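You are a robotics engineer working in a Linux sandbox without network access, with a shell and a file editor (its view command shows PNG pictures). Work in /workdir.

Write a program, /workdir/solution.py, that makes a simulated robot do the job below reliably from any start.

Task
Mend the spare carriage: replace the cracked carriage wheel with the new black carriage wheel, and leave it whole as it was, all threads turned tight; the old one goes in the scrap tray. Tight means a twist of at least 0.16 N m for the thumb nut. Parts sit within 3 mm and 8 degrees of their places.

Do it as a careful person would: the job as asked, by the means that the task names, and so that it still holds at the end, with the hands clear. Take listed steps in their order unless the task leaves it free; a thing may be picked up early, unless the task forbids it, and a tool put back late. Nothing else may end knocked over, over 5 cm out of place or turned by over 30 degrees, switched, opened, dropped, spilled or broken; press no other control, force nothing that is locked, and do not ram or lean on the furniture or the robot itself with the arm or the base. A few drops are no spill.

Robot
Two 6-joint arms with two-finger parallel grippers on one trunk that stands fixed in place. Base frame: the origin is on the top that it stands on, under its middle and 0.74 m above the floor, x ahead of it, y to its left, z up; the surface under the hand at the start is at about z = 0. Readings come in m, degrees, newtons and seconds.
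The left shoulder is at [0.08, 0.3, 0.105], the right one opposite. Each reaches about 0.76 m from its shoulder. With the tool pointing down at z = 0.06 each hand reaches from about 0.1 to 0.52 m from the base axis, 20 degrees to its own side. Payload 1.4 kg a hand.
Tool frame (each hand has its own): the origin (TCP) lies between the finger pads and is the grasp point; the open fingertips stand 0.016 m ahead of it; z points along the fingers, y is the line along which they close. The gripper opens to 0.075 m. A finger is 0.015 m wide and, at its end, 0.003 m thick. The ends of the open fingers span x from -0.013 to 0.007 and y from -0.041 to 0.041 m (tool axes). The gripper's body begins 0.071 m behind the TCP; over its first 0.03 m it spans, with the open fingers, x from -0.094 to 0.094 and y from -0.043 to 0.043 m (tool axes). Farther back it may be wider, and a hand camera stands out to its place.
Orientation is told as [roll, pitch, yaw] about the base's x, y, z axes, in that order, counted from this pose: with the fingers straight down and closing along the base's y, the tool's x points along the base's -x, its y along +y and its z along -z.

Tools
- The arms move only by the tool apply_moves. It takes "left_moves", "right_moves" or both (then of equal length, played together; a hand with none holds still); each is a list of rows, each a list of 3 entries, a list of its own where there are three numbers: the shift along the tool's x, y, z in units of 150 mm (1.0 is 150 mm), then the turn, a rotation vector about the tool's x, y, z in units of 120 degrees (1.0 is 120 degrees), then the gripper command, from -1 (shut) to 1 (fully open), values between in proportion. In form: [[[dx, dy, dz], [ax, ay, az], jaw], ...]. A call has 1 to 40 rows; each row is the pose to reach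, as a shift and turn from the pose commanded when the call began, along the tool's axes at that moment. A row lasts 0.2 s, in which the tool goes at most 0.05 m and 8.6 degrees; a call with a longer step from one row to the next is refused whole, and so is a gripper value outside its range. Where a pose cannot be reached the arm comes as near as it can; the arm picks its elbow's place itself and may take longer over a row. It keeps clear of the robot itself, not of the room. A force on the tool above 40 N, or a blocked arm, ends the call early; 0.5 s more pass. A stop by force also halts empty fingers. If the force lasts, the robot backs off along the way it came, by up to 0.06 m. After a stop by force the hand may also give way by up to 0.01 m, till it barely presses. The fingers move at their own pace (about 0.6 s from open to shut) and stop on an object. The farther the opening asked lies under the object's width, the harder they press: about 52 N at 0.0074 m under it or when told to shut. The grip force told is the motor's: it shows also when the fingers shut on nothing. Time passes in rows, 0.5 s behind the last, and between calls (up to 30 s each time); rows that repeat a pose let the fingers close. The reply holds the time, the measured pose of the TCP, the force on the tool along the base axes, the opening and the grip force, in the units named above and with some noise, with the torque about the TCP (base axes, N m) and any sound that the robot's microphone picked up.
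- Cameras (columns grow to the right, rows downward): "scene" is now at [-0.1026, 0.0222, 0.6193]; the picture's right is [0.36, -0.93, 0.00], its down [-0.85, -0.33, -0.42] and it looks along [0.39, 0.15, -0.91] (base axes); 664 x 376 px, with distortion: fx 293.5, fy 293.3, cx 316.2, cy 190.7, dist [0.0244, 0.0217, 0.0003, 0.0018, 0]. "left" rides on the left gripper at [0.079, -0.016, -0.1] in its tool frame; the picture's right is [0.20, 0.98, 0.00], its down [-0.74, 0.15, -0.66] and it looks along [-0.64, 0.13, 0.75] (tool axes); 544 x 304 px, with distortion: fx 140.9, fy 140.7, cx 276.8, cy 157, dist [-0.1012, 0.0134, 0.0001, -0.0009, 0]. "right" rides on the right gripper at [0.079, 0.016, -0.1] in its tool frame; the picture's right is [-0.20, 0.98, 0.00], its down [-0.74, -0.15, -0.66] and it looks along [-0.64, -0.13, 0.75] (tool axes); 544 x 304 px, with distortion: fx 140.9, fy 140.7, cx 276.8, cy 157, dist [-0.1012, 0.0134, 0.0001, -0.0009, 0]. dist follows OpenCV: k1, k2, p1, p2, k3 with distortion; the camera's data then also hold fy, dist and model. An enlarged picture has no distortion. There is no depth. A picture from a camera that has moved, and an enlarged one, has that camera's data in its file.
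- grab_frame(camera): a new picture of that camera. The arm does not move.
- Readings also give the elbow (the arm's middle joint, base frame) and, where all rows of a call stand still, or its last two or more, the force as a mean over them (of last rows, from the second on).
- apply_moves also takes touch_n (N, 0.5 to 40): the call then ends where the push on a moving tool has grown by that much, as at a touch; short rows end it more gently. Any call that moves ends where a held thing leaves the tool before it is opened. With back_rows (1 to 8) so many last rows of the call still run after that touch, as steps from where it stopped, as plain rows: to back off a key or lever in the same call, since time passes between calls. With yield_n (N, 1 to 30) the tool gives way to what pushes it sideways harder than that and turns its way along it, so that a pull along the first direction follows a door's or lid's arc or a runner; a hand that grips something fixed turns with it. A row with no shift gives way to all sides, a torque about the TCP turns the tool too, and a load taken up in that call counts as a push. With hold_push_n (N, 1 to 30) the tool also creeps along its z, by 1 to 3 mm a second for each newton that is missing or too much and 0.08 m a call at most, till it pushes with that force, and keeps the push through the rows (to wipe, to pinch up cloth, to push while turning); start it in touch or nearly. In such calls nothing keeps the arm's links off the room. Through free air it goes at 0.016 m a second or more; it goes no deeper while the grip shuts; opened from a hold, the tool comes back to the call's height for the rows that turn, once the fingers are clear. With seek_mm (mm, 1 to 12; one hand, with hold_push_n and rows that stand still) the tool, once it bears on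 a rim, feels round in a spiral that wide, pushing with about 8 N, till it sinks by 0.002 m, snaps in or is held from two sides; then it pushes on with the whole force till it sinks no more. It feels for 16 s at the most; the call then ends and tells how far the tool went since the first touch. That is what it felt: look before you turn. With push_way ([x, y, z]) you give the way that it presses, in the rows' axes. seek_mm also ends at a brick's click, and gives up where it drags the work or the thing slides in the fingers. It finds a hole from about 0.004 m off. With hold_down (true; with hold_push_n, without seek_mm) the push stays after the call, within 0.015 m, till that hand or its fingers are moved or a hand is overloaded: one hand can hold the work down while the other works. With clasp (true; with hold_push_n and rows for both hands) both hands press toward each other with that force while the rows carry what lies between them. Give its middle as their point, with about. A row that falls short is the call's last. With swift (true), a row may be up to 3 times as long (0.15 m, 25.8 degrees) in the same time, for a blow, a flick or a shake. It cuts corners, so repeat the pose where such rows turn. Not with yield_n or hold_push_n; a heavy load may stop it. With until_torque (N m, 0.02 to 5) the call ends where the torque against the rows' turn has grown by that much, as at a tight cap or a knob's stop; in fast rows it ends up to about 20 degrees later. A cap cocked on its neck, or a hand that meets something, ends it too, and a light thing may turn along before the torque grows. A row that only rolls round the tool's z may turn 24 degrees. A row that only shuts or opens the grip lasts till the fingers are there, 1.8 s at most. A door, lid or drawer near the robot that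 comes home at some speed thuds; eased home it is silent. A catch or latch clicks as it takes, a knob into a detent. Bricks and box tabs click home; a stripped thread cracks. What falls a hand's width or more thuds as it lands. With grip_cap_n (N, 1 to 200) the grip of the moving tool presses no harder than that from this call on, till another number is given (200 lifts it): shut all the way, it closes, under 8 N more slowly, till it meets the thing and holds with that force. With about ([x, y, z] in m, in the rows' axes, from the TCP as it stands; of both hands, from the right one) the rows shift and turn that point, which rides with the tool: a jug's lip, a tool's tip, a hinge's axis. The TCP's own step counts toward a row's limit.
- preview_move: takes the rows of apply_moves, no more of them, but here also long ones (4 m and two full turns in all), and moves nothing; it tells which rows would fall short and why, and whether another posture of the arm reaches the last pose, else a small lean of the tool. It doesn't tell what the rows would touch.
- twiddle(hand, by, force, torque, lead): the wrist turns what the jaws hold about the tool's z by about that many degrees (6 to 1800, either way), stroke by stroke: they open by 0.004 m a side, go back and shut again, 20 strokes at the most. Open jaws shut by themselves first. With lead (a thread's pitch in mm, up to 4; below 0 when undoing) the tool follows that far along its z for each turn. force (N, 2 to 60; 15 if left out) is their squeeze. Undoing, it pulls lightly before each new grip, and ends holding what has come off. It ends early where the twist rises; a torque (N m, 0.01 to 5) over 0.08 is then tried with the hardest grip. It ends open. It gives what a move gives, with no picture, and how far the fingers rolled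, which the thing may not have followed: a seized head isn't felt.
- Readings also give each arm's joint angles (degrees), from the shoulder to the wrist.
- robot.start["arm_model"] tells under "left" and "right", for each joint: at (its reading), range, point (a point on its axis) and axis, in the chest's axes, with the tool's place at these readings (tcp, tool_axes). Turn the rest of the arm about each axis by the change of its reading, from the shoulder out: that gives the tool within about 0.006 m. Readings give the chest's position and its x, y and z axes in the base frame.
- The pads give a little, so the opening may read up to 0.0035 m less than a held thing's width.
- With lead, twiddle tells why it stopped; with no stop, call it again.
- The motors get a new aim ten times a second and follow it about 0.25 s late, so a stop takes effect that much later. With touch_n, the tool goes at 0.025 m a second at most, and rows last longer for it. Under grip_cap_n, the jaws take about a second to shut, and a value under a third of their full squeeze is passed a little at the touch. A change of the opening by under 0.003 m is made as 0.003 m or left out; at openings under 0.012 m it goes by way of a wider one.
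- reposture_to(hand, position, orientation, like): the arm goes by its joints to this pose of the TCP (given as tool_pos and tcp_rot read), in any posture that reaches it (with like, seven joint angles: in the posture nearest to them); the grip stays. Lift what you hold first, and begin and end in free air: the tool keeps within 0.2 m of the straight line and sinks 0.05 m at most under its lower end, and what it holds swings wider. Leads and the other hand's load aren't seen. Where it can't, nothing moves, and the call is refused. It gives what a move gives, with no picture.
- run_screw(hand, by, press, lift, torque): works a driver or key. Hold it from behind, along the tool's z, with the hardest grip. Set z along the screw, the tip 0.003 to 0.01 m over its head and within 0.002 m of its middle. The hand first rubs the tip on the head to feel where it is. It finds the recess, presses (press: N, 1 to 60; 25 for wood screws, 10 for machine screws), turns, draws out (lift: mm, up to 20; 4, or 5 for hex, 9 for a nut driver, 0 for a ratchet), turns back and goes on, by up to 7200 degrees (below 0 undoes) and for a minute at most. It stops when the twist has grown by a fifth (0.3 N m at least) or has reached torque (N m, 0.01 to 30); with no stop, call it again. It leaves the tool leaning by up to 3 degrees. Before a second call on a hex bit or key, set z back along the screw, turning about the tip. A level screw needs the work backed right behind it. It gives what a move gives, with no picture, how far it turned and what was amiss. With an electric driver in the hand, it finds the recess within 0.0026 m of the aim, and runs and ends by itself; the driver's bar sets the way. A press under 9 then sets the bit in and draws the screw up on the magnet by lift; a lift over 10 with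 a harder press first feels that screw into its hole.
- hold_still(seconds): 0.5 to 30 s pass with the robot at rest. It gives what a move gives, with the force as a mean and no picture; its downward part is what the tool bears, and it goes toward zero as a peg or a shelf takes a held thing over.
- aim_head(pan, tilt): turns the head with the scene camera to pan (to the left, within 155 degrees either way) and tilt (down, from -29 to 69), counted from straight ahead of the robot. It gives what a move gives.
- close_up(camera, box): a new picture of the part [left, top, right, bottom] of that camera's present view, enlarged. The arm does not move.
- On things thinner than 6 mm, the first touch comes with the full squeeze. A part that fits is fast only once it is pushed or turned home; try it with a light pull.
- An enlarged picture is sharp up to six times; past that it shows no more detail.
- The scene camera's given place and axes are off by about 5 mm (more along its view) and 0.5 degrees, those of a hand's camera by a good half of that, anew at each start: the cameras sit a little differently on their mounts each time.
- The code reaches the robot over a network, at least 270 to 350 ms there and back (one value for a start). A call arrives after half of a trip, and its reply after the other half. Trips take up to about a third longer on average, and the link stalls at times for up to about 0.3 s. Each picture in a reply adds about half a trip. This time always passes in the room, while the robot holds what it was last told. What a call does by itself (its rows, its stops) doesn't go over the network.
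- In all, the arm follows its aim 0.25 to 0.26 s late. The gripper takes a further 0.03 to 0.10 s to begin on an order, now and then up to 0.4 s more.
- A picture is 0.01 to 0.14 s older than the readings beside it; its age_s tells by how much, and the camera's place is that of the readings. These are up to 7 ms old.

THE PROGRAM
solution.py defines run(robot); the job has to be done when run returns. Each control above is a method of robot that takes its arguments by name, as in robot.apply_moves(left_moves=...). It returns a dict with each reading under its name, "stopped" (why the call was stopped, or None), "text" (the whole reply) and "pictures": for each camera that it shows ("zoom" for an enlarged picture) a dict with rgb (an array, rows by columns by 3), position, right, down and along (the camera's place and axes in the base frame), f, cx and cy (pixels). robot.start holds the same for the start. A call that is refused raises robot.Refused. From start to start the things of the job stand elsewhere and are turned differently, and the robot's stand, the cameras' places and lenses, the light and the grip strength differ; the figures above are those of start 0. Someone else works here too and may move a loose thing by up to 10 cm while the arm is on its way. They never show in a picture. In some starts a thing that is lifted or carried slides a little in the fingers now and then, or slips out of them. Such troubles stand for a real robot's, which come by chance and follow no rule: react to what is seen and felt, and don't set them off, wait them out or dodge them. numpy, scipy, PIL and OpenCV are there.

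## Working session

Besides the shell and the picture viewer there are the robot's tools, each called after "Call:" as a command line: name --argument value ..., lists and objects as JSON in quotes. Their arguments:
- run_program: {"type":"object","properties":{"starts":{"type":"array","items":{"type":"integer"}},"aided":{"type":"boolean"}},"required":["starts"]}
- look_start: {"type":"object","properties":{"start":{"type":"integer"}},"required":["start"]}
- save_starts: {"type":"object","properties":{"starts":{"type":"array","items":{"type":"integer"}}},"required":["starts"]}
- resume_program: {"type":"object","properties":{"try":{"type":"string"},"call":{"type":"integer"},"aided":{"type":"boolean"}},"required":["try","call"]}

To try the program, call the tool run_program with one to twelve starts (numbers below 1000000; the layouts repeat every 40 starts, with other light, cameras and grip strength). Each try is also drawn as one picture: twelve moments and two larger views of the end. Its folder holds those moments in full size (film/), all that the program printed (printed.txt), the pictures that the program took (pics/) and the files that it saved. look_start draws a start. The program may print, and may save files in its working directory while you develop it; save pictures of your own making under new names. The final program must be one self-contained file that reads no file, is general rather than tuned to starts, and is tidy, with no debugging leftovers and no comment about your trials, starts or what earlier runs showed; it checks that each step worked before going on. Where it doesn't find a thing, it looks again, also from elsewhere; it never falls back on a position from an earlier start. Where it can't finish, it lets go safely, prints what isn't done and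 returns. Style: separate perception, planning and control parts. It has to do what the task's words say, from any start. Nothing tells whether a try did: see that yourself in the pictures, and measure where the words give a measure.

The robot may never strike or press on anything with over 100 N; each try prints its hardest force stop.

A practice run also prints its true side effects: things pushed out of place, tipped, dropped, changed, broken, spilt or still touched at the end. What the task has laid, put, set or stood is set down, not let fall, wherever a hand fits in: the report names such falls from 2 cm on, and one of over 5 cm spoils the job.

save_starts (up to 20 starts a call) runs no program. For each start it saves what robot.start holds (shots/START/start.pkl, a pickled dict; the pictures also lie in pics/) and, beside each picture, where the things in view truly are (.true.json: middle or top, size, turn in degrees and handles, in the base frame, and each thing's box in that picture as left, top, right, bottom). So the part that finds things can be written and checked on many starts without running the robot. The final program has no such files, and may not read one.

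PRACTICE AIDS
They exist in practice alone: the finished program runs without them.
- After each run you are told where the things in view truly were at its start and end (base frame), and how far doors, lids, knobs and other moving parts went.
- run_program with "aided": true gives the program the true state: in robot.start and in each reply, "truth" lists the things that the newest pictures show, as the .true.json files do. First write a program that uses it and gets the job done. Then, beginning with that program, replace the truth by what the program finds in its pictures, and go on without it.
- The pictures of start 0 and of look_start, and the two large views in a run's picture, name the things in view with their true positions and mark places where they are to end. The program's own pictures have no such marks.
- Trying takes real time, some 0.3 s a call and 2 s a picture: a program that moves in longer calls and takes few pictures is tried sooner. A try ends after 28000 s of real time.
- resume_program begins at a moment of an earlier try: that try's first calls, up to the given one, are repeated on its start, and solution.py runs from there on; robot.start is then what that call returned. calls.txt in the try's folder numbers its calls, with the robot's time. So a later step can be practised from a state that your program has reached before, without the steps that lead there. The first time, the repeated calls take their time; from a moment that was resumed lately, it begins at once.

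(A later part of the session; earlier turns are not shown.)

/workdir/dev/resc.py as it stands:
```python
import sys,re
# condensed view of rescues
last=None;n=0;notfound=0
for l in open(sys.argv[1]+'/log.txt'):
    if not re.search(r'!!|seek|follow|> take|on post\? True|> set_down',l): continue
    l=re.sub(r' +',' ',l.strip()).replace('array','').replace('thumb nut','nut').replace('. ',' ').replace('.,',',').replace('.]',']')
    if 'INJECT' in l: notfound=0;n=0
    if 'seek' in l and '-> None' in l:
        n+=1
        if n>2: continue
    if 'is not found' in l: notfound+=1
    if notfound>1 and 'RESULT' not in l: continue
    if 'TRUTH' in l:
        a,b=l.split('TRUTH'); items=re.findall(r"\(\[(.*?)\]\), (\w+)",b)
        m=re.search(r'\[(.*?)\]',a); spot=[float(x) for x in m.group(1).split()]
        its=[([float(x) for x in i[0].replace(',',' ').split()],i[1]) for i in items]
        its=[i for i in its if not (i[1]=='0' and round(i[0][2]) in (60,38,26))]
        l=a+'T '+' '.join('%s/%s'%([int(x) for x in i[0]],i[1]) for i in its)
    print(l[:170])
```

```bash
cd /workdir && cat src/h_worker.py
```

```text
# ======================================================================
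# Control: handling the parts
# ======================================================================

class Worker:
    """What one arm can do at the bench. 'part' is what it holds, 'hold' that part's pose in the tool's frame."""

    SNUG_TWIST, TIGHT_TWIST = 0.2, 0.33
    CAREFUL, BRISK = 7.5, 16.0
    NUDGES = [(0.0, 0.0)] * 5 + [(radius * np.cos(angle), radius * np.sin(angle)) for radius in (1.2 * MM, 2.4 * MM)
                                 for angle in np.radians([0, 180, 60, 240, 120, 300])]

    def __init__(self, bench, arm, other):
        self.bench, self.arm, self.other, self.eye = bench, arm, other, Eye(bench, arm)
        self.part, self.hold = None, None

    def planner(self, part=None):
        return Planner(self.bench, self.arm, self.other, part)

    @property
    def load(self):
        return placed(self.part.kind.model, self.arm.tool @ self.hold) if self.part else []

    # ---- moving about

    def rise(self, height, pace=5 * MM):
        self.arm.glide(raised(self.arm.tool, height), pace)

    def get_clear(self):
        """Go straight up until the fingers and what they hold are free of the posts and the table."""
        tool = self.arm.tool
        points = moved(tool, finger_points(self.arm.opening)[:6])
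        if self.part is not None:
            points = np.vstack([points, moved(tool @ self.hold, self.part.kind.hull)])
        missing = (OVER_POSTS if self.bench.over_nest(points) else TRAY_RIM + 10 * MM) - points[:, 2].min()
        if missing > 8 * MM:
            self.rise(missing, 5 * MM if self.part is None else 3 * MM)

    def travel(self, tool, opening=None):
        arm = self.arm
        self.get_clear()
        load = moved(self.hold, self.part.kind.hull[::3]) if self.part else ()
        postures = self.planner(self.part).route(tool, arm.opening if opening is None else opening, load)
        arm.move(arm.lead(postures), opening)

    def rest(self):
        if np.abs(self.arm.joints - self.arm.rest).max() > 5.0:
            self.travel(self.arm.tool_at(self.arm.rest), None if self.part else Arm.FULL_OPENING)

    def recover(self):
        """Note if the held part is gone, open an empty hand, and get clear."""
        arm, part = self.arm, self.part
        if part is not None:
            arm.send([], Arm.SHUT)
            if self.has_lost(part):
                self.part, part.place, part.pose = None, "lost", arm.tool @ self.hold
        if self.part is None and arm.jaw == -1.0:
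            arm.move([], max(arm.opening + 0.015, 0.04))
        self.get_clear()

    # ---- looking

    def missing(self, part, what):
        """Note a part as lost; gives the trouble to raise."""
        part.pose, part.place = self.bench.pose_of(part), "lost"
        return Trouble(f"the {part.kind.name} {what}")

    def look_at(self, part, near):
        """Measure where a part stands relative to the hand; from near, one that lies astray may be hidden."""
        if part.place == "carriage":
            self.eye.carriage(unsure=part if part.kind is NUT_KIND else None)
        elif not (self.eye.follow(part) or near if part.place == "astray" else self.eye.locate(part, self.load, near)):
            raise self.missing(part, "is not where it was")

    def lift_of(self, part):
        lift = self.eye.lift_of(part)
        if lift is None:
            raise self.missing(part, "is not seen on its post")
        return lift

    def look_for(self, part, spot, reach, vantage):
        """Look for a lost part on its post and round a spot."""
        self.travel(vantage, Arm.FULL_OPENING)
        if not (self.bench.over_nest([spot], 0.02) and self.eye.sees_on_post(part)):
            pose = self.eye.seek(part.kind, spot, reach)
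            if pose is not None:
                self.bench.note_found(part, pose)

    # ---- taking and putting

    def close_in(self, part, grip, like):
        """Bring the open fingers round a part; a round one is thought of as turned like a pose."""
        def goal(height=0.0):
            return raised(self.bench.pose_of(part, like) @ grip, height)

        arm, on_post = self.arm, part.place == "carriage"
        height = rise_for(self.bench.pose_of(part), on_post)
        part.tried.append(goal())
        if on_post and not self.eye.knows_carriage:
            self.travel(goal(height + 0.03), part.kind.opening)
            self.look_at(part, False)
        self.travel(goal(height), part.kind.opening)
        self.look_at(part, False)
        arm.glide(goal(0.6 * height))
        for _ in range(5):
            self.look_at(part, True)
            arm.settle(goal())
            if gap(arm.tool, goal())[0] < 2 * MM:
                return
        if gap(arm.tool, goal())[0] > (4 * MM if on_post else 6 * MM):
            raise self.missing(part, "does not come between the fingers")

    def has_lost(self, part):
        """Whether the shut fingers are too near each other to hold a part; they may have shut on a post."""
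        return self.arm.opening < part.kind.width - 5 * MM

    def grips(self, kind):
        return -4.5 * MM < self.arm.opening - kind.width < 2 * MM

    def check_hold(self):
        """Measure how the part lies in the fingers."""
        if self.has_lost(self.part):
            raise Trouble(f"the {self.part.kind.name} has left the fingers")
        self.hold = self.eye.hold_on(self.part.kind, self.hold)

    def pull_free(self, part):
        """Pull lightly on a gripped part on the carriage; False if the carriage comes along with it."""
        arm = self.arm
        start, read, level = arm.tool, arm.read[2, 3], self.eye.height_over_carriage(part)
        for height in np.arange(5.0, 18.0, 3.0) * MM:
            arm.glide(raised(start, height), 1.5 * MM)
            risen = arm.read[2, 3] - read
            if risen > 2.5 * MM:
                if self.eye.height_over_carriage(part) - level > max(1.8 * MM, 0.5 * risen):
                    return True
                if risen > 3.5 * MM:
                    break
        arm.glide(raised(start, -2 * MM), 1.5 * MM)
        return False

    def lift_off(self, part, like):
        """Lift a gripped part clear; False if it is still fast on the carriage."""
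        arm, on_post, pose = self.arm, part.place == "carriage", self.bench.pose_of(part, like)
        hold = self.eye.hold_on(part.kind, inverse(arm.tool) @ pose)
        if self.bench.over_nest([pose[:3, 3]]) and not self.pull_free(part):
            return False
        self.part, self.hold, part.place, part.tried = part, hold, "hand", []
        arm.glide(raised(pose, rise_for(pose, on_post)) @ inverse(hold), 3 * MM if on_post else 5 * MM)
        return True

    def take(self, part, transfer):
        """Grip a part and lift it clear."""
        self.close_in(part, transfer.grip, transfer.start)
        self.arm.move([], Arm.SHUT)
        if not self.grips(part.kind):
            raise self.missing(part, "is not gripped")
        if not self.lift_off(part, transfer.start):
            raise self.missing(part, "does not come free of the carriage")

    def release(self, place):
        """Ease the press and open the fingers."""
        part, arm = self.part, self.arm
        arm.glide(arm.tool)
        pose = arm.tool @ self.hold
        arm.move([], part.kind.opening)
        self.part, part.place = None, place
        return pose

    def place_in_tray(self, end):
        """Measure the tray from above it, and choose afresh where the held part goes."""
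        self.look_at(self.bench.tray, False)
        planner = self.planner(self.part)
        way = planner.delivery(inverse(self.hold), *planner.places_in_tray([heading(end) - planner.outward(end)]), False)
        if way is None:
            raise Trouble("the tray is out of reach with this grip")
        self.arm.glide(raised(way.end, 0.04) @ inverse(self.hold))
        return way.end

    def set_down(self, end, place):
        """Stand the held part on the table or in the tray; one that is left tipped has to be looked for."""
        part, arm = self.part, self.arm
        self.travel(raised(end, 0.045) @ inverse(self.hold))
        self.check_hold()
        if place == "tray":
            end = self.place_in_tray(end)
        aim = end @ inverse(self.hold)
        slack = 8 * MM + 12 * MM * np.linalg.norm(aim[:2, 2])
        arm.glide(raised(aim, 0.03))
        arm.settle(raised(aim, 10 * MM), 8)
        for depth in np.array([3.0, 7.0, 12.0]) * MM:
            before = arm.tool[2, 3]
            arm.glide(raised(aim, -depth), 2 * MM)
            above = arm.tool[2, 3] - aim[2, 3]
            if above < 1.5 * MM or (above < slack and before - arm.tool[2, 3] < 1.5 * MM):
                break
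        if above > slack:
            self.bench.shunned += placed(part.kind.model, end)
            raise Trouble(f"something is in the way of the {part.kind.name}")
        pose = self.release(place)
        middle = moved(pose, part.kind.height / 2 * UP)
        part.pose = upright((*middle[:2], TRAY_FLOOR if place == "tray" else 0.0), heading(pose))
        self.rise(0.02)
        if tilt(end) > 20.0 or part.kind is not part.kind.flat or not self.eye.locate(part, near=True):
            part.place = "lost"

    def fit_on(self, end):
        """Thread the held part onto its post and slide it down; a nut stops where the thread begins."""
        part, arm = self.part, self.arm
        end, bias = inverse(self.bench.carriage) @ end, np.zeros(3)
        floor = POST_SHOULDER if part.kind is NUT_KIND else end[2, 3]

        def aim(z, nudge=(0.0, 0.0)):
            pose = upright((*(end[:2, 3] + bias[:2] + nudge), z), heading(end) + bias[2])
            return self.bench.carriage @ pose @ inverse(self.hold)

        def measure():
            self.eye.carriage(self.load)
            self.check_hold()
            return inverse(self.bench.carriage) @ arm.tool @ self.hold

        self.travel(aim(OVER_POSTS + (0.0 if self.eye.knows_carriage else 0.03)))
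        measure()
        arm.settle(aim(POST_TOP + 6 * MM))
        level = measure()[2, 3]
        for nudge in self.NUDGES:
            arm.press(aim(min(level, POST_TOP) - 8 * MM, nudge), aim(min(level, POST_TOP) + 3 * MM, nudge))
            pose = measure()
            level = pose[2, 3]
            if floor + 2 * MM < level < POST_SHOULDER - 2.5 * MM:
                arm.glide(aim(floor + 2 * MM), 2.5 * MM)
                arm.press(aim(floor - 4 * MM), aim(floor + 2 * MM), 10)
                pose = measure()
                level = pose[2, 3]
            miss = np.r_[end[:2, 3] + nudge - pose[:2, 3], 0.0 if part.kind.round else wrapped(heading(end) - heading(pose))]
            if level < floor + 2 * MM and np.linalg.norm(end[:2, 3] - pose[:2, 3]) < 3 * MM:
                break
            bias += 0.4 * miss
        else:
            raise Trouble(f"the {part.kind.name} does not go onto its post")
        self.release("carriage")
        part.lift = floor - end[2, 3]
        self.rise(rise_for(self.bench.pose_of(part), True))
        if abs(self.lift_of(part) - part.lift) > 3 * MM:
            raise self.missing(part, "is not down in its place")

    # ---- turning the thumb nuts

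    def arc(self, nut, strokes, start, end, pace, climb=0.0, press=0.0):
        """Commands that take the hand round a nut from one heading to another, up by 'climb' and bearing down by 'press'."""
        shares = np.linspace(0.0, 1.0, int(abs(end - start) / 5.0) + 2)[1:]
        foot = self.bench.pose_of(nut)[:3, 3] - press * UP
        tools = [upright(foot + share * climb * UP, start + share * (end - start)) @ strokes.grip for share in shares]
        return self.arm.lead(self.arm.paced(self.arm.postures_for(tools), pace))

    def turn(self, nut, strokes, start, end, pace, **options):
        """Grip the nut and turn it, following its thread. False if the twist ended that early."""
        arm = self.arm
        climb = np.clip(nut.lift + PITCH * (end - start) / 360.0, 0.0, NUT_TRAVEL) - nut.lift
        press = (4 * MM if end < start else 1.5 * MM) * (nut.lift > NUT_TRAVEL - 1.2 * PITCH)
        commands = self.arc(nut, strokes, start, end, pace, climb, press)
        whole = arm.send(commands, Arm.SHUT, swift=pace > Arm.ROW_TURN, **options)
        if not self.grips(NUT_KIND):
            raise self.missing(nut, "is not gripped")
        if not (whole or options):
            raise Trouble(arm.stopped or "a pose is out of reach")
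        nut.lift += climb if whole else 0.0
        return whole

    def swing_back(self, nut, strokes, end):
        """Open the fingers and take them round the nut to a heading."""
        arm = self.arm
        start = strokes.middle + wrapped(heading(arm.tool @ inverse(strokes.grip)) - strokes.middle)
        commands = self.arc(nut, strokes, start, end, 1.2 * self.BRISK)
        arm.move(commands + commands[-1:], NUT_KIND.opening, swift=True)
        goal = upright(self.bench.pose_of(nut)[:3, 3], end) @ strokes.grip
        if np.linalg.norm((arm.tool - goal)[:3, 3] * (1, 1, 1.3)) > 5 * MM:
            arm.settle(goal, 8)

    def review(self, nut, bias):
        """Set the count of a nut's turns right by how high the nut is seen; 'bias' is that measure's error."""
        seen = self.lift_of(nut) - bias
        trust = 0.5 if abs(seen - nut.lift) < PITCH else 1.0
        nut.lift = float(np.clip(nut.lift + trust * (seen - nut.lift), 0.0, NUT_TRAVEL))

    def unscrew(self, nut, strokes):
        """Turn a nut off its thread and lift it away; the fingers never let go of it once it may be loose."""
        self.close_in(nut, strokes.grip, spin("z", strokes.low))
        span, bias = strokes.high - strokes.low, self.lift_of(nut) if nut.tight else 0.5 * MM
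        for count in range(1, int(14 * 360 / span)):
            to_go = 360 * (NUT_TRAVEL - nut.lift) / PITCH
            last = to_go < 0.6 * span
            if last:
                self.turn(nut, strokes, strokes.low, strokes.high, self.CAREFUL, until_torque=self.SNUG_TWIST)
                if self.lift_off(nut, self.arm.tool @ inverse(strokes.grip)):
                    return
            else:
                end = strokes.low + min(span, to_go - 0.45 * span)
                self.turn(nut, strokes, strokes.low, end, self.CAREFUL if nut.tight else self.BRISK)
            nut.tight = False
            self.swing_back(nut, strokes, strokes.low)
            if count % 4 == 0 or last or span < to_go < 2 * span:
                self.review(nut, bias)
        raise Trouble("the thumb nut does not come loose")

    def tighten(self, nut, strokes, friction):
        """Turn on in small steps until the twist, less the joints' own friction, is ample."""
        arm, yaw = self.arm, strokes.high
        arm.move([], Arm.SHUT)
        while yaw > strokes.low + 4.0 and self.grips(NUT_KIND):
            step = 4.0 if yaw == strokes.high or arm.twist - friction < 0.5 * self.TIGHT_TWIST else 2.0
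            commands = self.arc(nut, strokes, yaw, yaw - step, 2.0)
            arm.move(commands + commands[-1:] * 2)
            yaw -= step
            if arm.twist - friction >= self.TIGHT_TWIST:
                return self.grips(NUT_KIND)
        return False

    def screw_down(self, nut, strokes):
        """Turn a nut down its thread and tight; one that binds high up is backed off first."""
        self.close_in(nut, strokes.grip, spin("z", strokes.high))
        span, frictions, binds = strokes.high - strokes.low, [], 0
        for count in range(1, int(16 * 360 / span)):
            brisk = count > 1 and not binds and nut.lift > 2 * PITCH
            free = self.turn(nut, strokes, strokes.high, strokes.low, self.BRISK if brisk else self.CAREFUL,
                             until_torque=self.SNUG_TWIST)
            frictions, binds = frictions + [self.arm.twist] * free, 0 if free else binds + 1
            if binds > 2 and nut.lift > 2 * PITCH:
                self.swing_back(nut, strokes, strokes.low)
                self.turn(nut, strokes, strokes.low, strokes.high, self.CAREFUL)
            self.swing_back(nut, strokes, strokes.high)
            if count % 3 == 0 or binds:
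                self.review(nut, 0.4 * MM)
            if binds and nut.lift <= 2 * PITCH:
                nut.tight = self.tighten(nut, strokes, max(np.median(frictions or [0.1]), 0.0))
                if nut.tight:
                    self.arm.move([], NUT_KIND.opening)
                    nut.lift, self.arm.in_step = 0.0, False
                    return
                self.swing_back(nut, strokes, strokes.high)
        raise Trouble("the thumb nut does not get tight")
```

```bash
cd /workdir && cat src/i_job.py
```

```text
# ======================================================================
# The job
# ======================================================================

class Job:
    """Takes the carriage apart, swaps the wheel and builds it up again."""

    MOST_TROUBLES, MOST_ALIKE = 10, 4
    PANS, TILTS = (0, 30, -30), (58, 68, 44)
    YAWS_AND_SLANTS = ((0, 10), (60, 10), (-60, 20), (0, -10), (60, 20), (-60, 10), (0, 20))

    def __init__(self, robot):
        self.robot, self.bench = robot, Bench()
        left, right = Arm(robot, "left"), Arm(robot, "right")
        self.workers = [Worker(self.bench, left, right), Worker(self.bench, right, left)]
        self.overviews, self.reserved, self.ways_to_look = [], [], itertools.cycle(self.YAWS_AND_SLANTS)

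    def nearest_first(self, pose):
        return sorted(self.workers, key=lambda worker: np.linalg.norm(pose[:2, 3] - worker.arm.chain.foot))

    def engage(self, worker):
        for other in self.workers:
            if other is not worker:
                other.rest()
        worker.arm.calibrate()
        return worker

    # ---- looking round

    def overview(self, pan, tilt):
        self.robot.aim_head(pan=pan, tilt=tilt)
        picture = Picture(self.robot.grab_frame(camera="scene")["pictures"]["scene"])
        body = [entry for worker in self.workers for entry in worker.arm.chain.body(worker.arm.joints)]
        self.overviews = self.overviews[-5:] + [Overview(picture, picture.pose, body)]
        return self.overviews[-1]

    def viewpoints(self):
        """Overviews with the arms raised, then with the head lower and higher, then with each arm swung aside."""
        for tilt, pan in itertools.product(self.TILTS, self.PANS):
            for worker in self.workers:
                worker.rest()
            yield self.overview(pan, tilt)
        for worker in self.workers:
            side = np.sign(worker.arm.chain.foot[1])
            self.engage(worker).travel(worker.arm.tool_at(worker.arm.chain.aloft(-70.0 * side)))
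            yield self.overview(45 * side, self.TILTS[0])
            worker.rest()

    def spot_things(self, view, parts):
        """Look for the carriage and for lost parts in the newest overview; True once all are found."""
        bench = self.bench
        if bench.carriage is None:
            found = view.find(self.robot, CARRIAGE_KIND, [])
            if found is None:
                return False
            bench.set_carriage(found[1], palest_post(found[0]))
        for part in parts:
            if part.place == "lost":
                found = view.find(self.robot, part.kind, bench.things(), part.pose)
                if found is not None:
                    part.place, part.pose = "table", found[1]
        return all(part.place != "lost" for part in parts)

    def map_room(self):
        self.bench.room = Room(self.overviews, self.bench.things())

    def survey(self):
        """Find the carriage, the tray and the new wheel, map the room round them, and keep a place for the top plate."""
        bench = self.bench
        wanted = [bench.tray, bench.new_wheel]
        for pan in self.PANS:
            self.spot_things(self.overview(pan, self.TILTS[0]), wanted)
        self.map_room()
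        for worker in self.workers:
            worker.arm.calibrate()
        for count, view in enumerate(self.viewpoints(), 1):
            if self.spot_things(view, wanted) and count >= len(self.PANS):
                break
        else:
            raise Trouble("the carriage, the scrap tray or the new wheel is not found")
        self.map_room()
        self.workers = self.nearest_first(bench.carriage)
        transfer = self.plan_transfer(bench.top_plate, "table", self.workers[0], self.workers[0])
        self.reserved = [] if transfer is None else placed(TOP_PLATE, transfer.end)

    def leads(self, part):
        """Spots where a lost part may lie, each with how far from it, the likeliest first."""
        bench, last, hints = self.bench, part.pose[:3, 3], []
        yield last, 0.06
        for count, view in enumerate(self.viewpoints(), 1):
            found = view.find(self.robot, part.kind, bench.things(), part.pose)
            if found is not None:
                yield found[1][:3, 3], 0.03
            for spot in view.spots(part.kind, bench.things(), 2):
                hints += [spot] * all(np.linalg.norm(spot - hint) > 0.03 for hint in hints)
            if count == len(self.PANS):
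                wide = [(bench.carriage[:3, 3], 0.1), (bench.tray.pose[:3, 3], 0.06), (last, 0.1)]
                yield from sorted(wide + [(hint, 0.035) for hint in hints], key=lambda lead: np.linalg.norm(lead[0] - last))

    def search(self, part):
        """Find a lost thing again: the tray from afar, a part from close by, as it may lie anyhow."""
        if part.place != "lost":
            return
        part.kind = part.kind.flat
        if part is self.bench.tray:
            if any(self.spot_things(view, [part]) for view in self.viewpoints()):
                return
        else:
            for spot, reach in self.leads(part):
                way = next(self.ways_to_look)
                for worker in self.nearest_first(shift(*spot)):
                    vantage = worker.planner(part).vantage(spot, *way)
                    if vantage is not None:
                        self.engage(worker).look_for(part, spot, reach, vantage)
                        break
                if part.place != "lost":
                    return
        raise Trouble(f"the {part.kind.name} is not found")

    # ---- choosing an arm and a way

    def plan_transfer(self, part, place, worker, taker):
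        bench, planner = self.bench, worker.planner(part)
        if place == "carriage":
            ends = planner.ways_to_hold(bench.carriage @ part.seat)
            costs = np.zeros(len(ends))
        elif place == "tray":
            ends, costs = planner.places_in_tray()
        else:
            ends, costs = planner.places_on_table(taker.arm, bench.shunned + (self.reserved if part.kind.round else []))
        if not ends:
            return None
        if worker.part is part:
            return planner.delivery(inverse(worker.hold), ends, costs, place == "carriage")
        return planner.transfer(planner.ways_to_hold(bench.pose_of(part)), ends, costs, place == "carriage")

    def next_move(self, part, goal):
        """The worker, the transfer and the place for a part's next move toward a goal.

        It goes to the table first if it lies astray, is to be gripped afresh, or has to pass to the other arm.
        One that stands on its edge with no room at its rim is taken by its faces.
        """
        taker = self.nearest_first(self.bench.tray.pose if goal == "tray" else self.bench.carriage)[0]
        for place in ["table"] if part.place in ("astray", "hand") else [goal, "table"]:
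            plans = []
            for worker in [worker for worker in self.workers if worker.part is part] or self.workers:
                transfer = self.plan_transfer(part, place, worker, taker)
                if transfer is not None:
                    plans.append((transfer.cost + 3.0 * len(plans), worker, transfer, place))
                    if transfer.cost < 3.0:
                        break
            if plans:
                return min(plans, key=lambda plan: plan[0])[1:]
        if part.place == "astray":
            if part.kind.round and 40.0 < tilt(part.pose) < 140.0:
                part.regard_on_edge()
                return self.next_move(part, goal)
            part.place = "lost"
        raise Trouble(f"no arm can bring the {part.kind.name} to the {goal}")

    def turner(self, nut):
        """A worker that can turn a nut, and its strokes."""
        for worker in self.workers:
            strokes = worker.planner(nut).strokes()
            if strokes is not None:
                return self.engage(worker), strokes
        raise Trouble("no arm can turn the thumb nut")

    # ---- steps; each can be taken up again from wherever it broke off

    def bring(self, part, goal):
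        """Move a part to its seat on the carriage, into the tray, or to a free place on the table."""
        for _ in range(5):
            self.search(self.bench.tray)
            self.search(part)
            if part.place == goal:
                return
            worker, transfer, place = self.next_move(part, goal)
            if worker.part is not part:
                self.engage(worker).take(part, transfer)
            if place == "carriage":
                worker.fit_on(transfer.end)
            else:
                worker.set_down(transfer.end, place)
        raise Trouble(f"the {part.kind.name} does not get to the {goal}")

    def remove(self, part):
        self.search(part)
        if part.kind is NUT_KIND and part.place == "carriage":
            worker, strokes = self.turner(part)
            worker.unscrew(part, strokes)
        self.bring(part, "table")

    def scrap(self, part):
        self.bring(part, "tray")

    def install(self, part):
        self.bring(part, "carriage")
        if part.kind is NUT_KIND:
            worker, strokes = self.turner(part)
            worker.screw_down(part, strokes)

    def withdraw(self):
        """Put down whatever is still held, and take the hands clear."""
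        for worker in self.workers:
            worker.recover()
            if worker.part is not None:
                self.bring(worker.part, "table")
            worker.rest()

    def steps(self):
        bench = self.bench
        stack = [bench.spacer, bench.top_plate]
        return ([(self.remove, part) for part in bench.nuts + stack[::-1]] + [(self.scrap, bench.cracked_wheel)]
                + [(self.install, part) for part in [bench.new_wheel] + stack + bench.nuts])

    def carry_out(self, step, part):
        """Do a step; False if the job cannot go on.

        It goes on without the cracked wheel, and without a nut that may lie under the top plate until that is off.
        """
        nuts = self.bench.nuts
        if not self.persist(step, part):
            return part.place == "lost" and (step == self.scrap or (step == self.remove and part in nuts))
        return part is not self.bench.top_plate or step != self.remove or all(self.persist(step, nut) for nut in nuts)

    def persist(self, step, *parts):
        """Do a step; after trouble, get the hands clear and take it up again. False if it cannot be done."""
        troubles = collections.Counter()
        while sum(troubles.values()) < self.MOST_TROUBLES and self.MOST_ALIKE not in troubles.values():
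            try:
                for worker in self.workers if troubles else ():
                    worker.recover()
                step(*parts)
                return True
            except (Trouble, self.robot.Refused) as trouble:
                troubles[str(trouble)] += 1
                self.note(trouble)
        return False

    def note(self, trouble):
        print("Trouble:", trouble)

    def is_nut_trapped(self):
        """Whether a nut was lost where it may lie under the top plate, so that this has to come off once more."""
        bench = self.bench
        return bench.top_plate.place == "carriage" and any(
            nut.place == "lost" and bench.over_nest([nut.pose[:3, 3]], 0.05) for nut in bench.nuts)

    def shortcomings(self):
        """What is not as it should be in the end."""
        bench = self.bench
        goals = [(bench.cracked_wheel, "tray")] + [(part, "carriage") for step, part in self.steps() if step == self.install]
        return ([f"bring the {part.kind.name} to the {goal}" for part, goal in goals if part.place != goal]
                + ["turn a thumb nut tight" for nut in bench.nuts if not nut.tight])

    def run(self):
        """Do the job; gives what is left undone."""
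        undone = ["mend the carriage"]
        if self.persist(self.survey):
            for _ in range(2):
                if all(self.carry_out(step, part) for step, part in self.steps()) or not self.is_nut_trapped():
                    break
            undone = self.shortcomings()
        return undone + ([] if self.persist(self.withdraw) else ["take the hands clear"])


def run(robot):
    undone = Job(robot).run()
    print("Not done: " + "; ".join(undone) if undone else "The carriage is mended.")
```

```bash
cd /workdir && python3 dev/resc.py runs/021_start36 | grep -v "follow True\|> set_down\|table 7.5\|table 0.0" | cut -c1-220 | head -150
```

```text
26 34.9 !! PLAN wheel left T(cost 0.0 lean 0 end [428.3 180.0 20.0 h-33 t0.0]) carriage
96 198.3 !! INJECT drop of nut at [ 16.7 -60.5]
109 209.2 seek nut [425.5 99.1 81.2] 0.06 -> (([421.8, 105.6, 14 ]), [0.03, -0.02, -1.0]) T [417, 110, 15]/180
109 209.2 > take left nut(astray 7.5) T(cost 43.5 lean -160 end [207.5 84.5 19.7 h66 t60.0])
152 285.5 seek nut [211.5 93 0 ] 0.06 -> (([218 , 106 , 7.6]), [0.03, 0.02, -1.0]) T [213, 109, 7]/180
152 285.5 > take left nut(astray 7.5) T(cost 31.7 lean 140 end [285.1 74.9 16.9 h135 t80.0])
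154 297.9 follow False [218 106 7.6] [0.03, 0.02, -1.0]
154 297.9 !! TROUBLE the nut is not where it was
161 304.9 seek nut [217.8 105.9 14.6] 0.06 -> (([216.2, 104 , 6.7]), [-0.02, -0.05, -1.0]) T [213, 109, 7]/180
161 304.9 > take left nut(astray 7.5) T(cost 31.0 lean 140 end [285.1 74.9 16.9 h135 t80.0])
165 319.1 follow False [215.4 103.3 10.7] [-0.01, 0.03, -1.0]
177 345.0 !! TROUBLE the nut does not come between the fingers
186 352.9 seek nut [215.3 103.4 21.4] 0.06 -> (([216.6, 106.1, 12.2]), [0.02, -0.01, -1.0]) T [213, 109, 7]/180
186 352.9 > take left nut(astray 7.5) T(cost 32.8 lean 140 end [285.1 74.9 16.9 h135 t80.0])
203 396.6 !! TROUBLE the nut does not come between the fingers
212 406.5 seek nut [214.3 102.8 14.5] 0.06 -> (([216.9, 106.4, 9 ]), [0.03, 0.0, -1.0]) T [213, 109, 7]/180
212 406.5 > take left nut(astray 7.5) T(cost 33.0 lean 150 end [285.3 74.7 18.6 h135 t70.0])
220 430.0 follow False [214.4 104.9 11.3] [-0.04, 0.02, -1.0]
245 469.4 seek nut [296.2 63.7 0 ] 0.06 -> (([291.8, 64.6, 13.6]), [0.69, -0.72, -0.0]) T [288, 72, 14]/90
246 481.4 > take right nut(astray 7.5) T(cost 11.7 lean -50 end [191.0 49.3 1.3 h-33 t10.0])
248 488.6 follow False [291.8 64.6 13.6] [0.69, -0.72, -0.0]
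248 488.6 !! TROUBLE the nut is not where it was
256 501.4 seek nut [287 69.6 13.6] 0.06 -> (([293.4, 66.4, 13.7]), [0.7, -0.71, -0.01]) T [288, 72, 14]/90
256 501.4 > take left nut(astray 7.5) T(cost 16.7 lean 80 end [286.8 73.2 6.5 h-45 t40.0])
288 559.9 seek nut [292.7 66 0 ] 0.06 -> (([292.2, 70.5, 6.9]), [-0.01, 0.02, 1.0]) T [285, 75, 7]/0
288 559.9 !! RESULT b nut:1(382s)
299 589.6 !! INJECT drop of nut at [43.6 -2.9]
311 611.1 !! RESULT b nut:1(51s)
397 802.0 !! INJECT drop of nut at [-22.3 -68.5]
410 809.7 seek nut [397.2 120.5 80.7] 0.06 -> (([397 , 121.4, 15.9]), [0.0, 0.01, 1.0]) T [288, 74, 7]/0 [392, 125, 15]/0
410 809.7 > take left nut(astray 7.5) T(cost 1.9 lean 10 end [210.0 90.0 0.0 h-54 t0.0])
437 859.5 !! RESULT b nut:1(78s)
451 887.9 !! INJECT drop of nut at [-19.4 -15.6]
464 896.8 seek nut [431.7 152.7 77.6] 0.06 -> None T [288, 74, 7]/0 [355, 99, 14]/90
483 922.0 seek nut [431.7 152.7 77.6] 0.1 -> None T [288, 74, 7]/0 [355, 99, 14]/90
501 945.5 seek nut [357 93 0] 0.035 -> (([360.7, 93.6, 13.7]), [-0.75, -0.67, 0.0]) T [288, 74, 7]/0 [355, 99, 14]/90
501 945.5 > take left nut(astray 7.5) T(cost 17.3 lean 70 end [208.0 92.8 4.0 h-54 t30.0])
513 977.1 !! TEXT left hand out of reach, approached as far as the arm can: row 3 (row 3: the arm would meet the robot's body; short by 0.005 m and 0.0 degrees)
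515 979.2 !! TEXT left hand out of reach, approached as far as the arm can: row 1 (row 1: the arm would meet the robot's body; short by 0.004 m and 0.0 degrees)
526 986.9 seek nut [209.2 92.6 0 ] 0.06 -> (([208.4, 96.5, 6.4]), [-0.01, 0.02, 1.0]) T [288, 74, 7]/0 [202, 102, 7]/0
526 986.9 !! RESULT b nut:1(127s)
591 1157.7 !! INJECT drop of nut at [ 56 -51.2]
604 1167.7 seek nut [459.6 76 77.5] 0.06 -> (([499.9, 30 , 11.1]), [-0.61, 0.4, 0.69]) T [288, 74, 7]/0 [202, 102, 7]/0 [493, 33, 13]/55
604 1167.7 > take left nut(astray 7.5) T(cost 9.0 lean -20 end [150.0 30.0 0.0 h-72 t0.0])
622 1212.3 !! RESULT b nut:1(81s)
632 1234.9 !! INJECT drop of nut at [18 16.3]
645 1245.0 seek nut [492.2 146.4 77.9] 0.06 -> (([493.3, 149.5, 60.4]), [-0.0, -0.0, 1.0]) T [288, 74, 7]/0 [202, 102, 7]/0 [489, 153, 59]/0
645 1245.0 > take left nut(astray 7.5) T(cost 7.2 lean -10 end [230.0 10.0 0.0 h-60 t0.0])
658 1277.7 !! TROUBLE the nut does not come free of the carriage
669 1287.2 seek nut [494.1 149.1 53.2] 0.06 -> (([492.5, 151.8, 59.3]), [-0.0, 0.0, 1.0]) T [288, 74, 7]/0 [202, 102, 7]/0 [488, 155, 59]/0
669 1287.2 > take left nut(astray 7.5) T(cost 7.1 lean 20 end [230.0 10.0 0.0 h-60 t0.0])
697 1347.5 !! RESULT b nut:1(135s)
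697 1347.5 > take left top plate(carriage 0.0) T(cost 2.2 lean 20 end [310.0 310.0 0.0 h2 t0.0])
732 1413.9 !! INJECT drop of top plate at [-42.5 -90.7]
745 1421.6 seek top plate [362.1 112.3 80.5] 0.06 -> (([364.8, 111.1, 23.9]), [-0.0, -0.0, 1.0]) T [358, 116, 24]/0
745 1421.6 > take left top plate(astray 0.0) T(cost 1.5 lean 5 end [310.0 310.0 0.0 h2 t0.0])
757 1441.1 !! TROUBLE the hand camera does not show the carriage
759 1448.1 > take left top plate(astray 0.0) T(cost 7.4 lean 5 end [310.0 310.0 0.0 h2 t0.0])
771 1460.4 !! TROUBLE the hand camera does not show the carriage
773 1467.5 > take left top plate(astray 0.0) T(cost 13.5 lean 5 end [310.0 310.0 0.0 h2 t0.0])
785 1479.7 !! TROUBLE the hand camera does not show the carriage
787 1487.0 > take left top plate(astray 0.0) T(cost 19.4 lean 10 end [310.0 310.0 0.0 h2 t0.0])
799 1499.2 !! TROUBLE the hand camera does not show the carriage
799 1499.2 !! RESULT plate:0(105s)
799 1499.2 > take left spacer(carriage 0.0) T(cost 0.9 lean 0 end [430.0 330.0 0.0 h5 t0.0])
840 1570.5 !! INJECT drop of spacer at [-27.2 31 ]
853 1579.0 seek spacer [457.1 190.4 79.4] 0.06 -> None T [424, 184, 14]/0 [476, 179, 15]/90 [514, 168, 14]/0 [441, 93, 14]/0
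884 1609.5 seek spacer [457.1 190.4 79.4] 0.1 -> None T [424, 184, 14]/0 [476, 179, 15]/90 [514, 168, 14]/0 [441, 93, 14]/0
915 1676.4 !! TEXT right hand out of reach, approached as far as the arm can: row 32 (row 32: the arm would meet the robot's body; short by 0.03 m and 2.0 degrees)
997 1787.3 !! TROUBLE the spacer is not found
1068 1893.2 !! TEXT right hand out of reach, approached as far as the arm can: row 32 (row 32: the arm would meet the robot's body; short by 0.029 m and 2.0 degrees)
1076 1902.7 !! TEXT right hand out of reach, approached as far as the arm can: row 3 (row 3: the arm would meet the robot's body; short by 0.006 m and 1.0 degrees)
1076 1902.7 !! TROUBLE the thing to look at is out of the hand camera's view
1150 2013.6 !! TEXT right hand out of reach, approached as far as the arm can: row 32 (row 32: the arm would meet the robot's body; short by 0.028 m and 2.0 degrees)
1158 2023.2 !! TEXT right hand out of reach, approached as far as the arm can: row 3 (row 3: the arm would meet the robot's body; short by 0.012 m and 1.0 degrees)
1158 2023.2 !! TROUBLE a pose is out of reach
1201 2067.6 seek spacer [457.1 190.4 79.4] 0.1 -> (([482 , 174 , 12.6]), [-0.53, 0.85, -0.01]) T [424, 184, 14]/0 [476, 179, 15]/90 [514, 168, 14]/0 [441, 93, 14]/0
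1201 2067.6 > take left spacer(astray 0.0) T(cost 24.1 lean -60 end [271.7 408.9 2.7 h-32 t20.0])
1205 2077.8 !! TROUBLE the hand camera does not show the carriage
1206 2082.3 > take left spacer(astray 0.0) T(cost 30.1 lean -60 end [271.7 408.9 2.7 h-32 t20.0])
1210 2086.0 !! TROUBLE the hand camera does not show the carriage
1211 2090.5 > take left spacer(astray 0.0) T(cost 36.1 lean -60 end [271.7 408.9 2.7 h-32 t20.0])
1215 2094.1 !! TROUBLE the hand camera does not show the carriage
1216 2098.3 > take left spacer(astray 0.0) T(cost 42.1 lean -60 end [271.7 408.9 2.7 h-32 t20.0])
1220 2101.5 !! TROUBLE the hand camera does not show the carriage
1220 2101.5 !! RESULT pacer:0(550s)
1220 2101.5 > take left cracked wheel(carriage 0.0) T(cost 1.0 lean 0 end [370.0 450.0 0.0 h26 t0.0])
1269 2191.5 !! INJECT drop of cracked wheel at [64.7 33.5]
1281 2201.1 seek cracked wheel [528.6 131.1 76.8] 0.06 -> (([556.4, 160.7, 15.5]), [-0.01, 0.01, 1.0]) T [423, 183, 14]/0 [476, 179, 15]/90 [269, 168, 6]/0 [514, 168, 14]
1281 2201.1 > take left cracked wheel(astray 0.0) T(cost 10.7 lean 20 end [370.0 450.0 0.0 h26 t0.0])
1308 2254.9 !! RESULT wheel:1(90s)
```

```bash
cd /workdir && python3 dev/resc.py runs/021_start13 | grep -v "follow True\|> set_down\|table 7.5\|table 0.0" | cut -c1-220 | head -150
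```

```text
23 30.6 !! PLAN wheel left T(cost 0.1 lean 0 end [365.8 259.0 20.0 h-38 t0.0]) carriage
91 187.8 !! INJECT drop of nut at [-42.7 -23.8]
104 195.0 seek nut [348 243.5 77.2] 0.06 -> (([346.1, 235.4, 15.1]), [0.05, -0.01, -1.0]) T [334, 231, 15]/180
104 195.0 > take left nut(astray 7.5) T(cost 41.8 lean 170 end [324.9 388.3 20.2 h-162 t50.0])
144 266.0 seek nut [334 390.1 0 ] 0.06 -> (([342.1, 395.4, 6.5]), [0.01, 0.06, -1.0]) T [332, 388, 7]/180
144 266.0 > take left nut(astray 7.5) T(cost 30.7 lean 140 end [323.5 387.8 16.9 h-162 t80.0])
146 277.4 follow False [342.1 395.4 6.5] [0.01, 0.06, -1.0]
146 277.4 !! TROUBLE the nut is not where it was
153 283.4 seek nut [342 395 13.5] 0.06 -> (([344.1, 393.7, 6.3]), [0.04, 0.01, -1.0]) T [332, 388, 7]/180
153 283.4 > take left nut(astray 7.5) T(cost 32.9 lean 150 end [323.8 387.9 18.6 h-162 t70.0])
179 331.5 seek nut [334.9 393.2 0 ] 0.06 -> (([331.2, 389.9, 13.3]), [0.96, 0.28, -0.01]) T [321, 384, 14]/90
179 331.5 > take left nut(astray 7.5) T(cost 13.2 lean 70 end [326.7 388.9 4.0 h18 t30.0])
205 376.0 seek nut [335 391.3 0 ] 0.06 -> (([330.5, 390.5, 6.6]), [-0.01, -0.03, 1.0]) T [320, 384, 7]/0
205 376.0 !! RESULT b nut:1(207s)
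214 399.7 !! INJECT drop of nut at [-40.9 -8.1]
227 409.0 seek nut [360.7 250.6 74.2] 0.06 -> (([313.7, 231.8, 14.9]), [0.11, -0.12, 0.99]) T [301, 228, 16]/10
227 409.0 > take left nut(astray 7.5) T(cost 1.8 lean 10 end [290.0 350.0 0.0 h12 t0.0])
250 452.3 !! RESULT b nut:1(76s)
316 607.9 !! INJECT drop of nut at [66.3 8.9]
329 615.8 seek nut [448 190 79.3] 0.06 -> None T [280, 345, 7]/0 [436, 182, 17]/0
349 640.4 seek nut [459.9 185.1 0 ] 0.03 -> (([449.9, 185.9, 16.5]), [-0.02, -0.01, 1.0]) T [280, 345, 7]/0 [436, 182, 17]/0
349 640.4 > take left nut(astray 7.5) T(cost 3.3 lean 0 end [350.0 410.0 0.0 h21 t0.0])
373 685.9 !! RESULT b nut:1(104s)
383 706.4 !! INJECT drop of nut at [-28.6 -66.3]
396 714.1 seek nut [326.2 203.5 73.7] 0.06 -> (([326 , 205 , 15.3]), [0.02, 0.01, 1.0]) T [280, 345, 7]/0 [313, 199, 15]/0
396 714.1 > take left nut(astray 7.5) T(cost 1.4 lean 0 end [350.0 410.0 0.0 h21 t0.0])
419 763.1 !! RESULT b nut:1(77s)
484 916.2 !! INJECT drop of nut at [-42.4 -28.9]
497 924.3 seek nut [341.8 237.6 76.9] 0.06 -> (([338.2, 237.1, 15.2]), [-0.0, 0.01, 1.0]) T [280, 345, 7]/0 [340, 406, 7]/0 [326, 233, 15]/0
497 924.3 > take left nut(astray 7.5) T(cost 2.7 lean 0 end [270.0 430.0 0.0 h32 t0.0])
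521 975.1 !! RESULT b nut:1(79s)
531 995.2 !! INJECT drop of nut at [13.8 41.8]
544 1002.4 seek nut [431.2 246.6 77.9] 0.06 -> (([380.3, 298.5, 17.3]), [0.14, -0.1, 0.98]) T [280, 345, 7]/0 [340, 406, 7]/0 [368, 294, 16]/10
544 1002.4 > take left nut(astray 7.5) T(cost 2.3 lean 0 end [270.0 430.0 0.0 h32 t0.0])
567 1046.7 !! RESULT b nut:1(72s)
567 1046.7 > take left top plate(carriage 0.0) T(cost 0.8 lean 5 end [230.0 90.0 0.0 h-51 t0.0])
603 1113.4 !! INJECT drop of top plate at [ 26 -112.2]
615 1124.0 seek top plate [332.2 135.3 78 ] 0.06 -> (([333.5, 140.6, 22.4]), [-0.08, -0.08, 0.99]) T [321, 139, 23]/7
615 1124.0 > take left top plate(astray 0.0) T(cost 1.2 lean 5 end [250.0 70.0 0.0 h-50 t0.0])
633 1162.6 !! RESULT plate:1(72s)
633 1162.6 > take left spacer(carriage 0.0) T(cost 0.8 lean 0 end [330.0 490.0 0.0 h35 t0.0])
664 1221.1 !! INJECT drop of spacer at [-41.8 21.2]
676 1228.4 seek spacer [374.8 270.8 78.7] 0.06 -> (([380.9, 281.7, 13.1]), [-0.0, 0.0, 1.0]) T [368, 277, 14]/0 [443, 237, 14]/0 [369, 164, 14]/0
676 1228.4 > take left spacer(astray 0.0) T(cost 2.7 lean 0 end [330.0 490.0 0.0 h35 t0.0])
699 1273.3 !! RESULT pacer:1(72s)
709 1293.0 !! INJECT drop of spacer at [41 64.4]
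716 1301.3 on post? True
716 1301.3 > take left spacer(carriage 0.0) T(cost 0.8 lean 0 end [330.0 490.0 0.0 h35 t0.0])
724 1318.0 !! TROUBLE the spacer is not gripped
734 1324.0 seek spacer [364.3 258.2 32 ] 0.06 -> None T [443, 237, 14]/0 [369, 164, 14]/0
764 1352.0 seek spacer [364.3 258.2 32 ] 0.1 -> None T [522, 256, 7]/90 [443, 237, 14]/0 [369, 164, 14]/0
772 1361.5 seek spacer [392.3 229.5 0 ] 0.1 -> (([357.6, 266.4, 59.6]), [-0.19, 0.08, 0.98]) T [522, 256, 7]/90 [443, 237, 14]/0 [369, 164, 14]/0
772 1361.5 > take left spacer(astray 0.0) T(cost 2.6 lean -10 end [330.0 490.0 0.0 h35 t0.0])
780 1379.0 !! TROUBLE the spacer is not gripped
790 1385.4 seek spacer [352.7 266.8 53.4] 0.06 -> (([352.7, 259.7, 59.3]), [-0.0, 0.02, 1.0]) T [522, 256, 7]/90 [443, 237, 14]/0 [369, 164, 14]/0
790 1385.4 > take left spacer(astray 0.0) T(cost 4.8 lean 0 end [330.0 490.0 0.0 h35 t0.0])
796 1397.0 follow False [351.9 256.9 63.7] [-0.17, -0.0, 0.99]
798 1403.6 !! TROUBLE the spacer is not gripped
838 1436.9 seek spacer [352.9 257 57.8] 0.1 -> (([355.7, 264.6, 57.1]), [-0.2, -0.06, 0.98]) T [522, 256, 7]/90 [443, 237, 14]/0 [369, 164, 14]/0
838 1436.9 > take left spacer(astray 0.0) T(cost 9.7 lean 0 end [330.0 490.0 0.0 h35 t0.0])
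846 1456.0 !! TROUBLE the spacer is not gripped
846 1456.0 !! RESULT pacer:0(183s)
846 1456.0 > take left cracked wheel(carriage 0.0) T(cost 0.9 lean 0 end [330.0 510.0 0.0 h38 t0.0])
877 1513.4 !! INJECT drop of cracked wheel at [-24 57.7]
889 1521.7 seek cracked wheel [415.3 284.2 77.2] 0.06 -> (([412.9, 287.5, 15.1]), [0.01, 0.0, 1.0]) T [522, 256, 7]/90 [106, 79, 6]/0 [443, 237, 14]/0 [369, 164, 14]/0 [4
889 1521.7 > take left cracked wheel(astray 0.0) T(cost 1.3 lean 0 end [330.0 510.0 0.0 h38 t0.0])
916 1570.7 !! RESULT wheel:1(77s)
```

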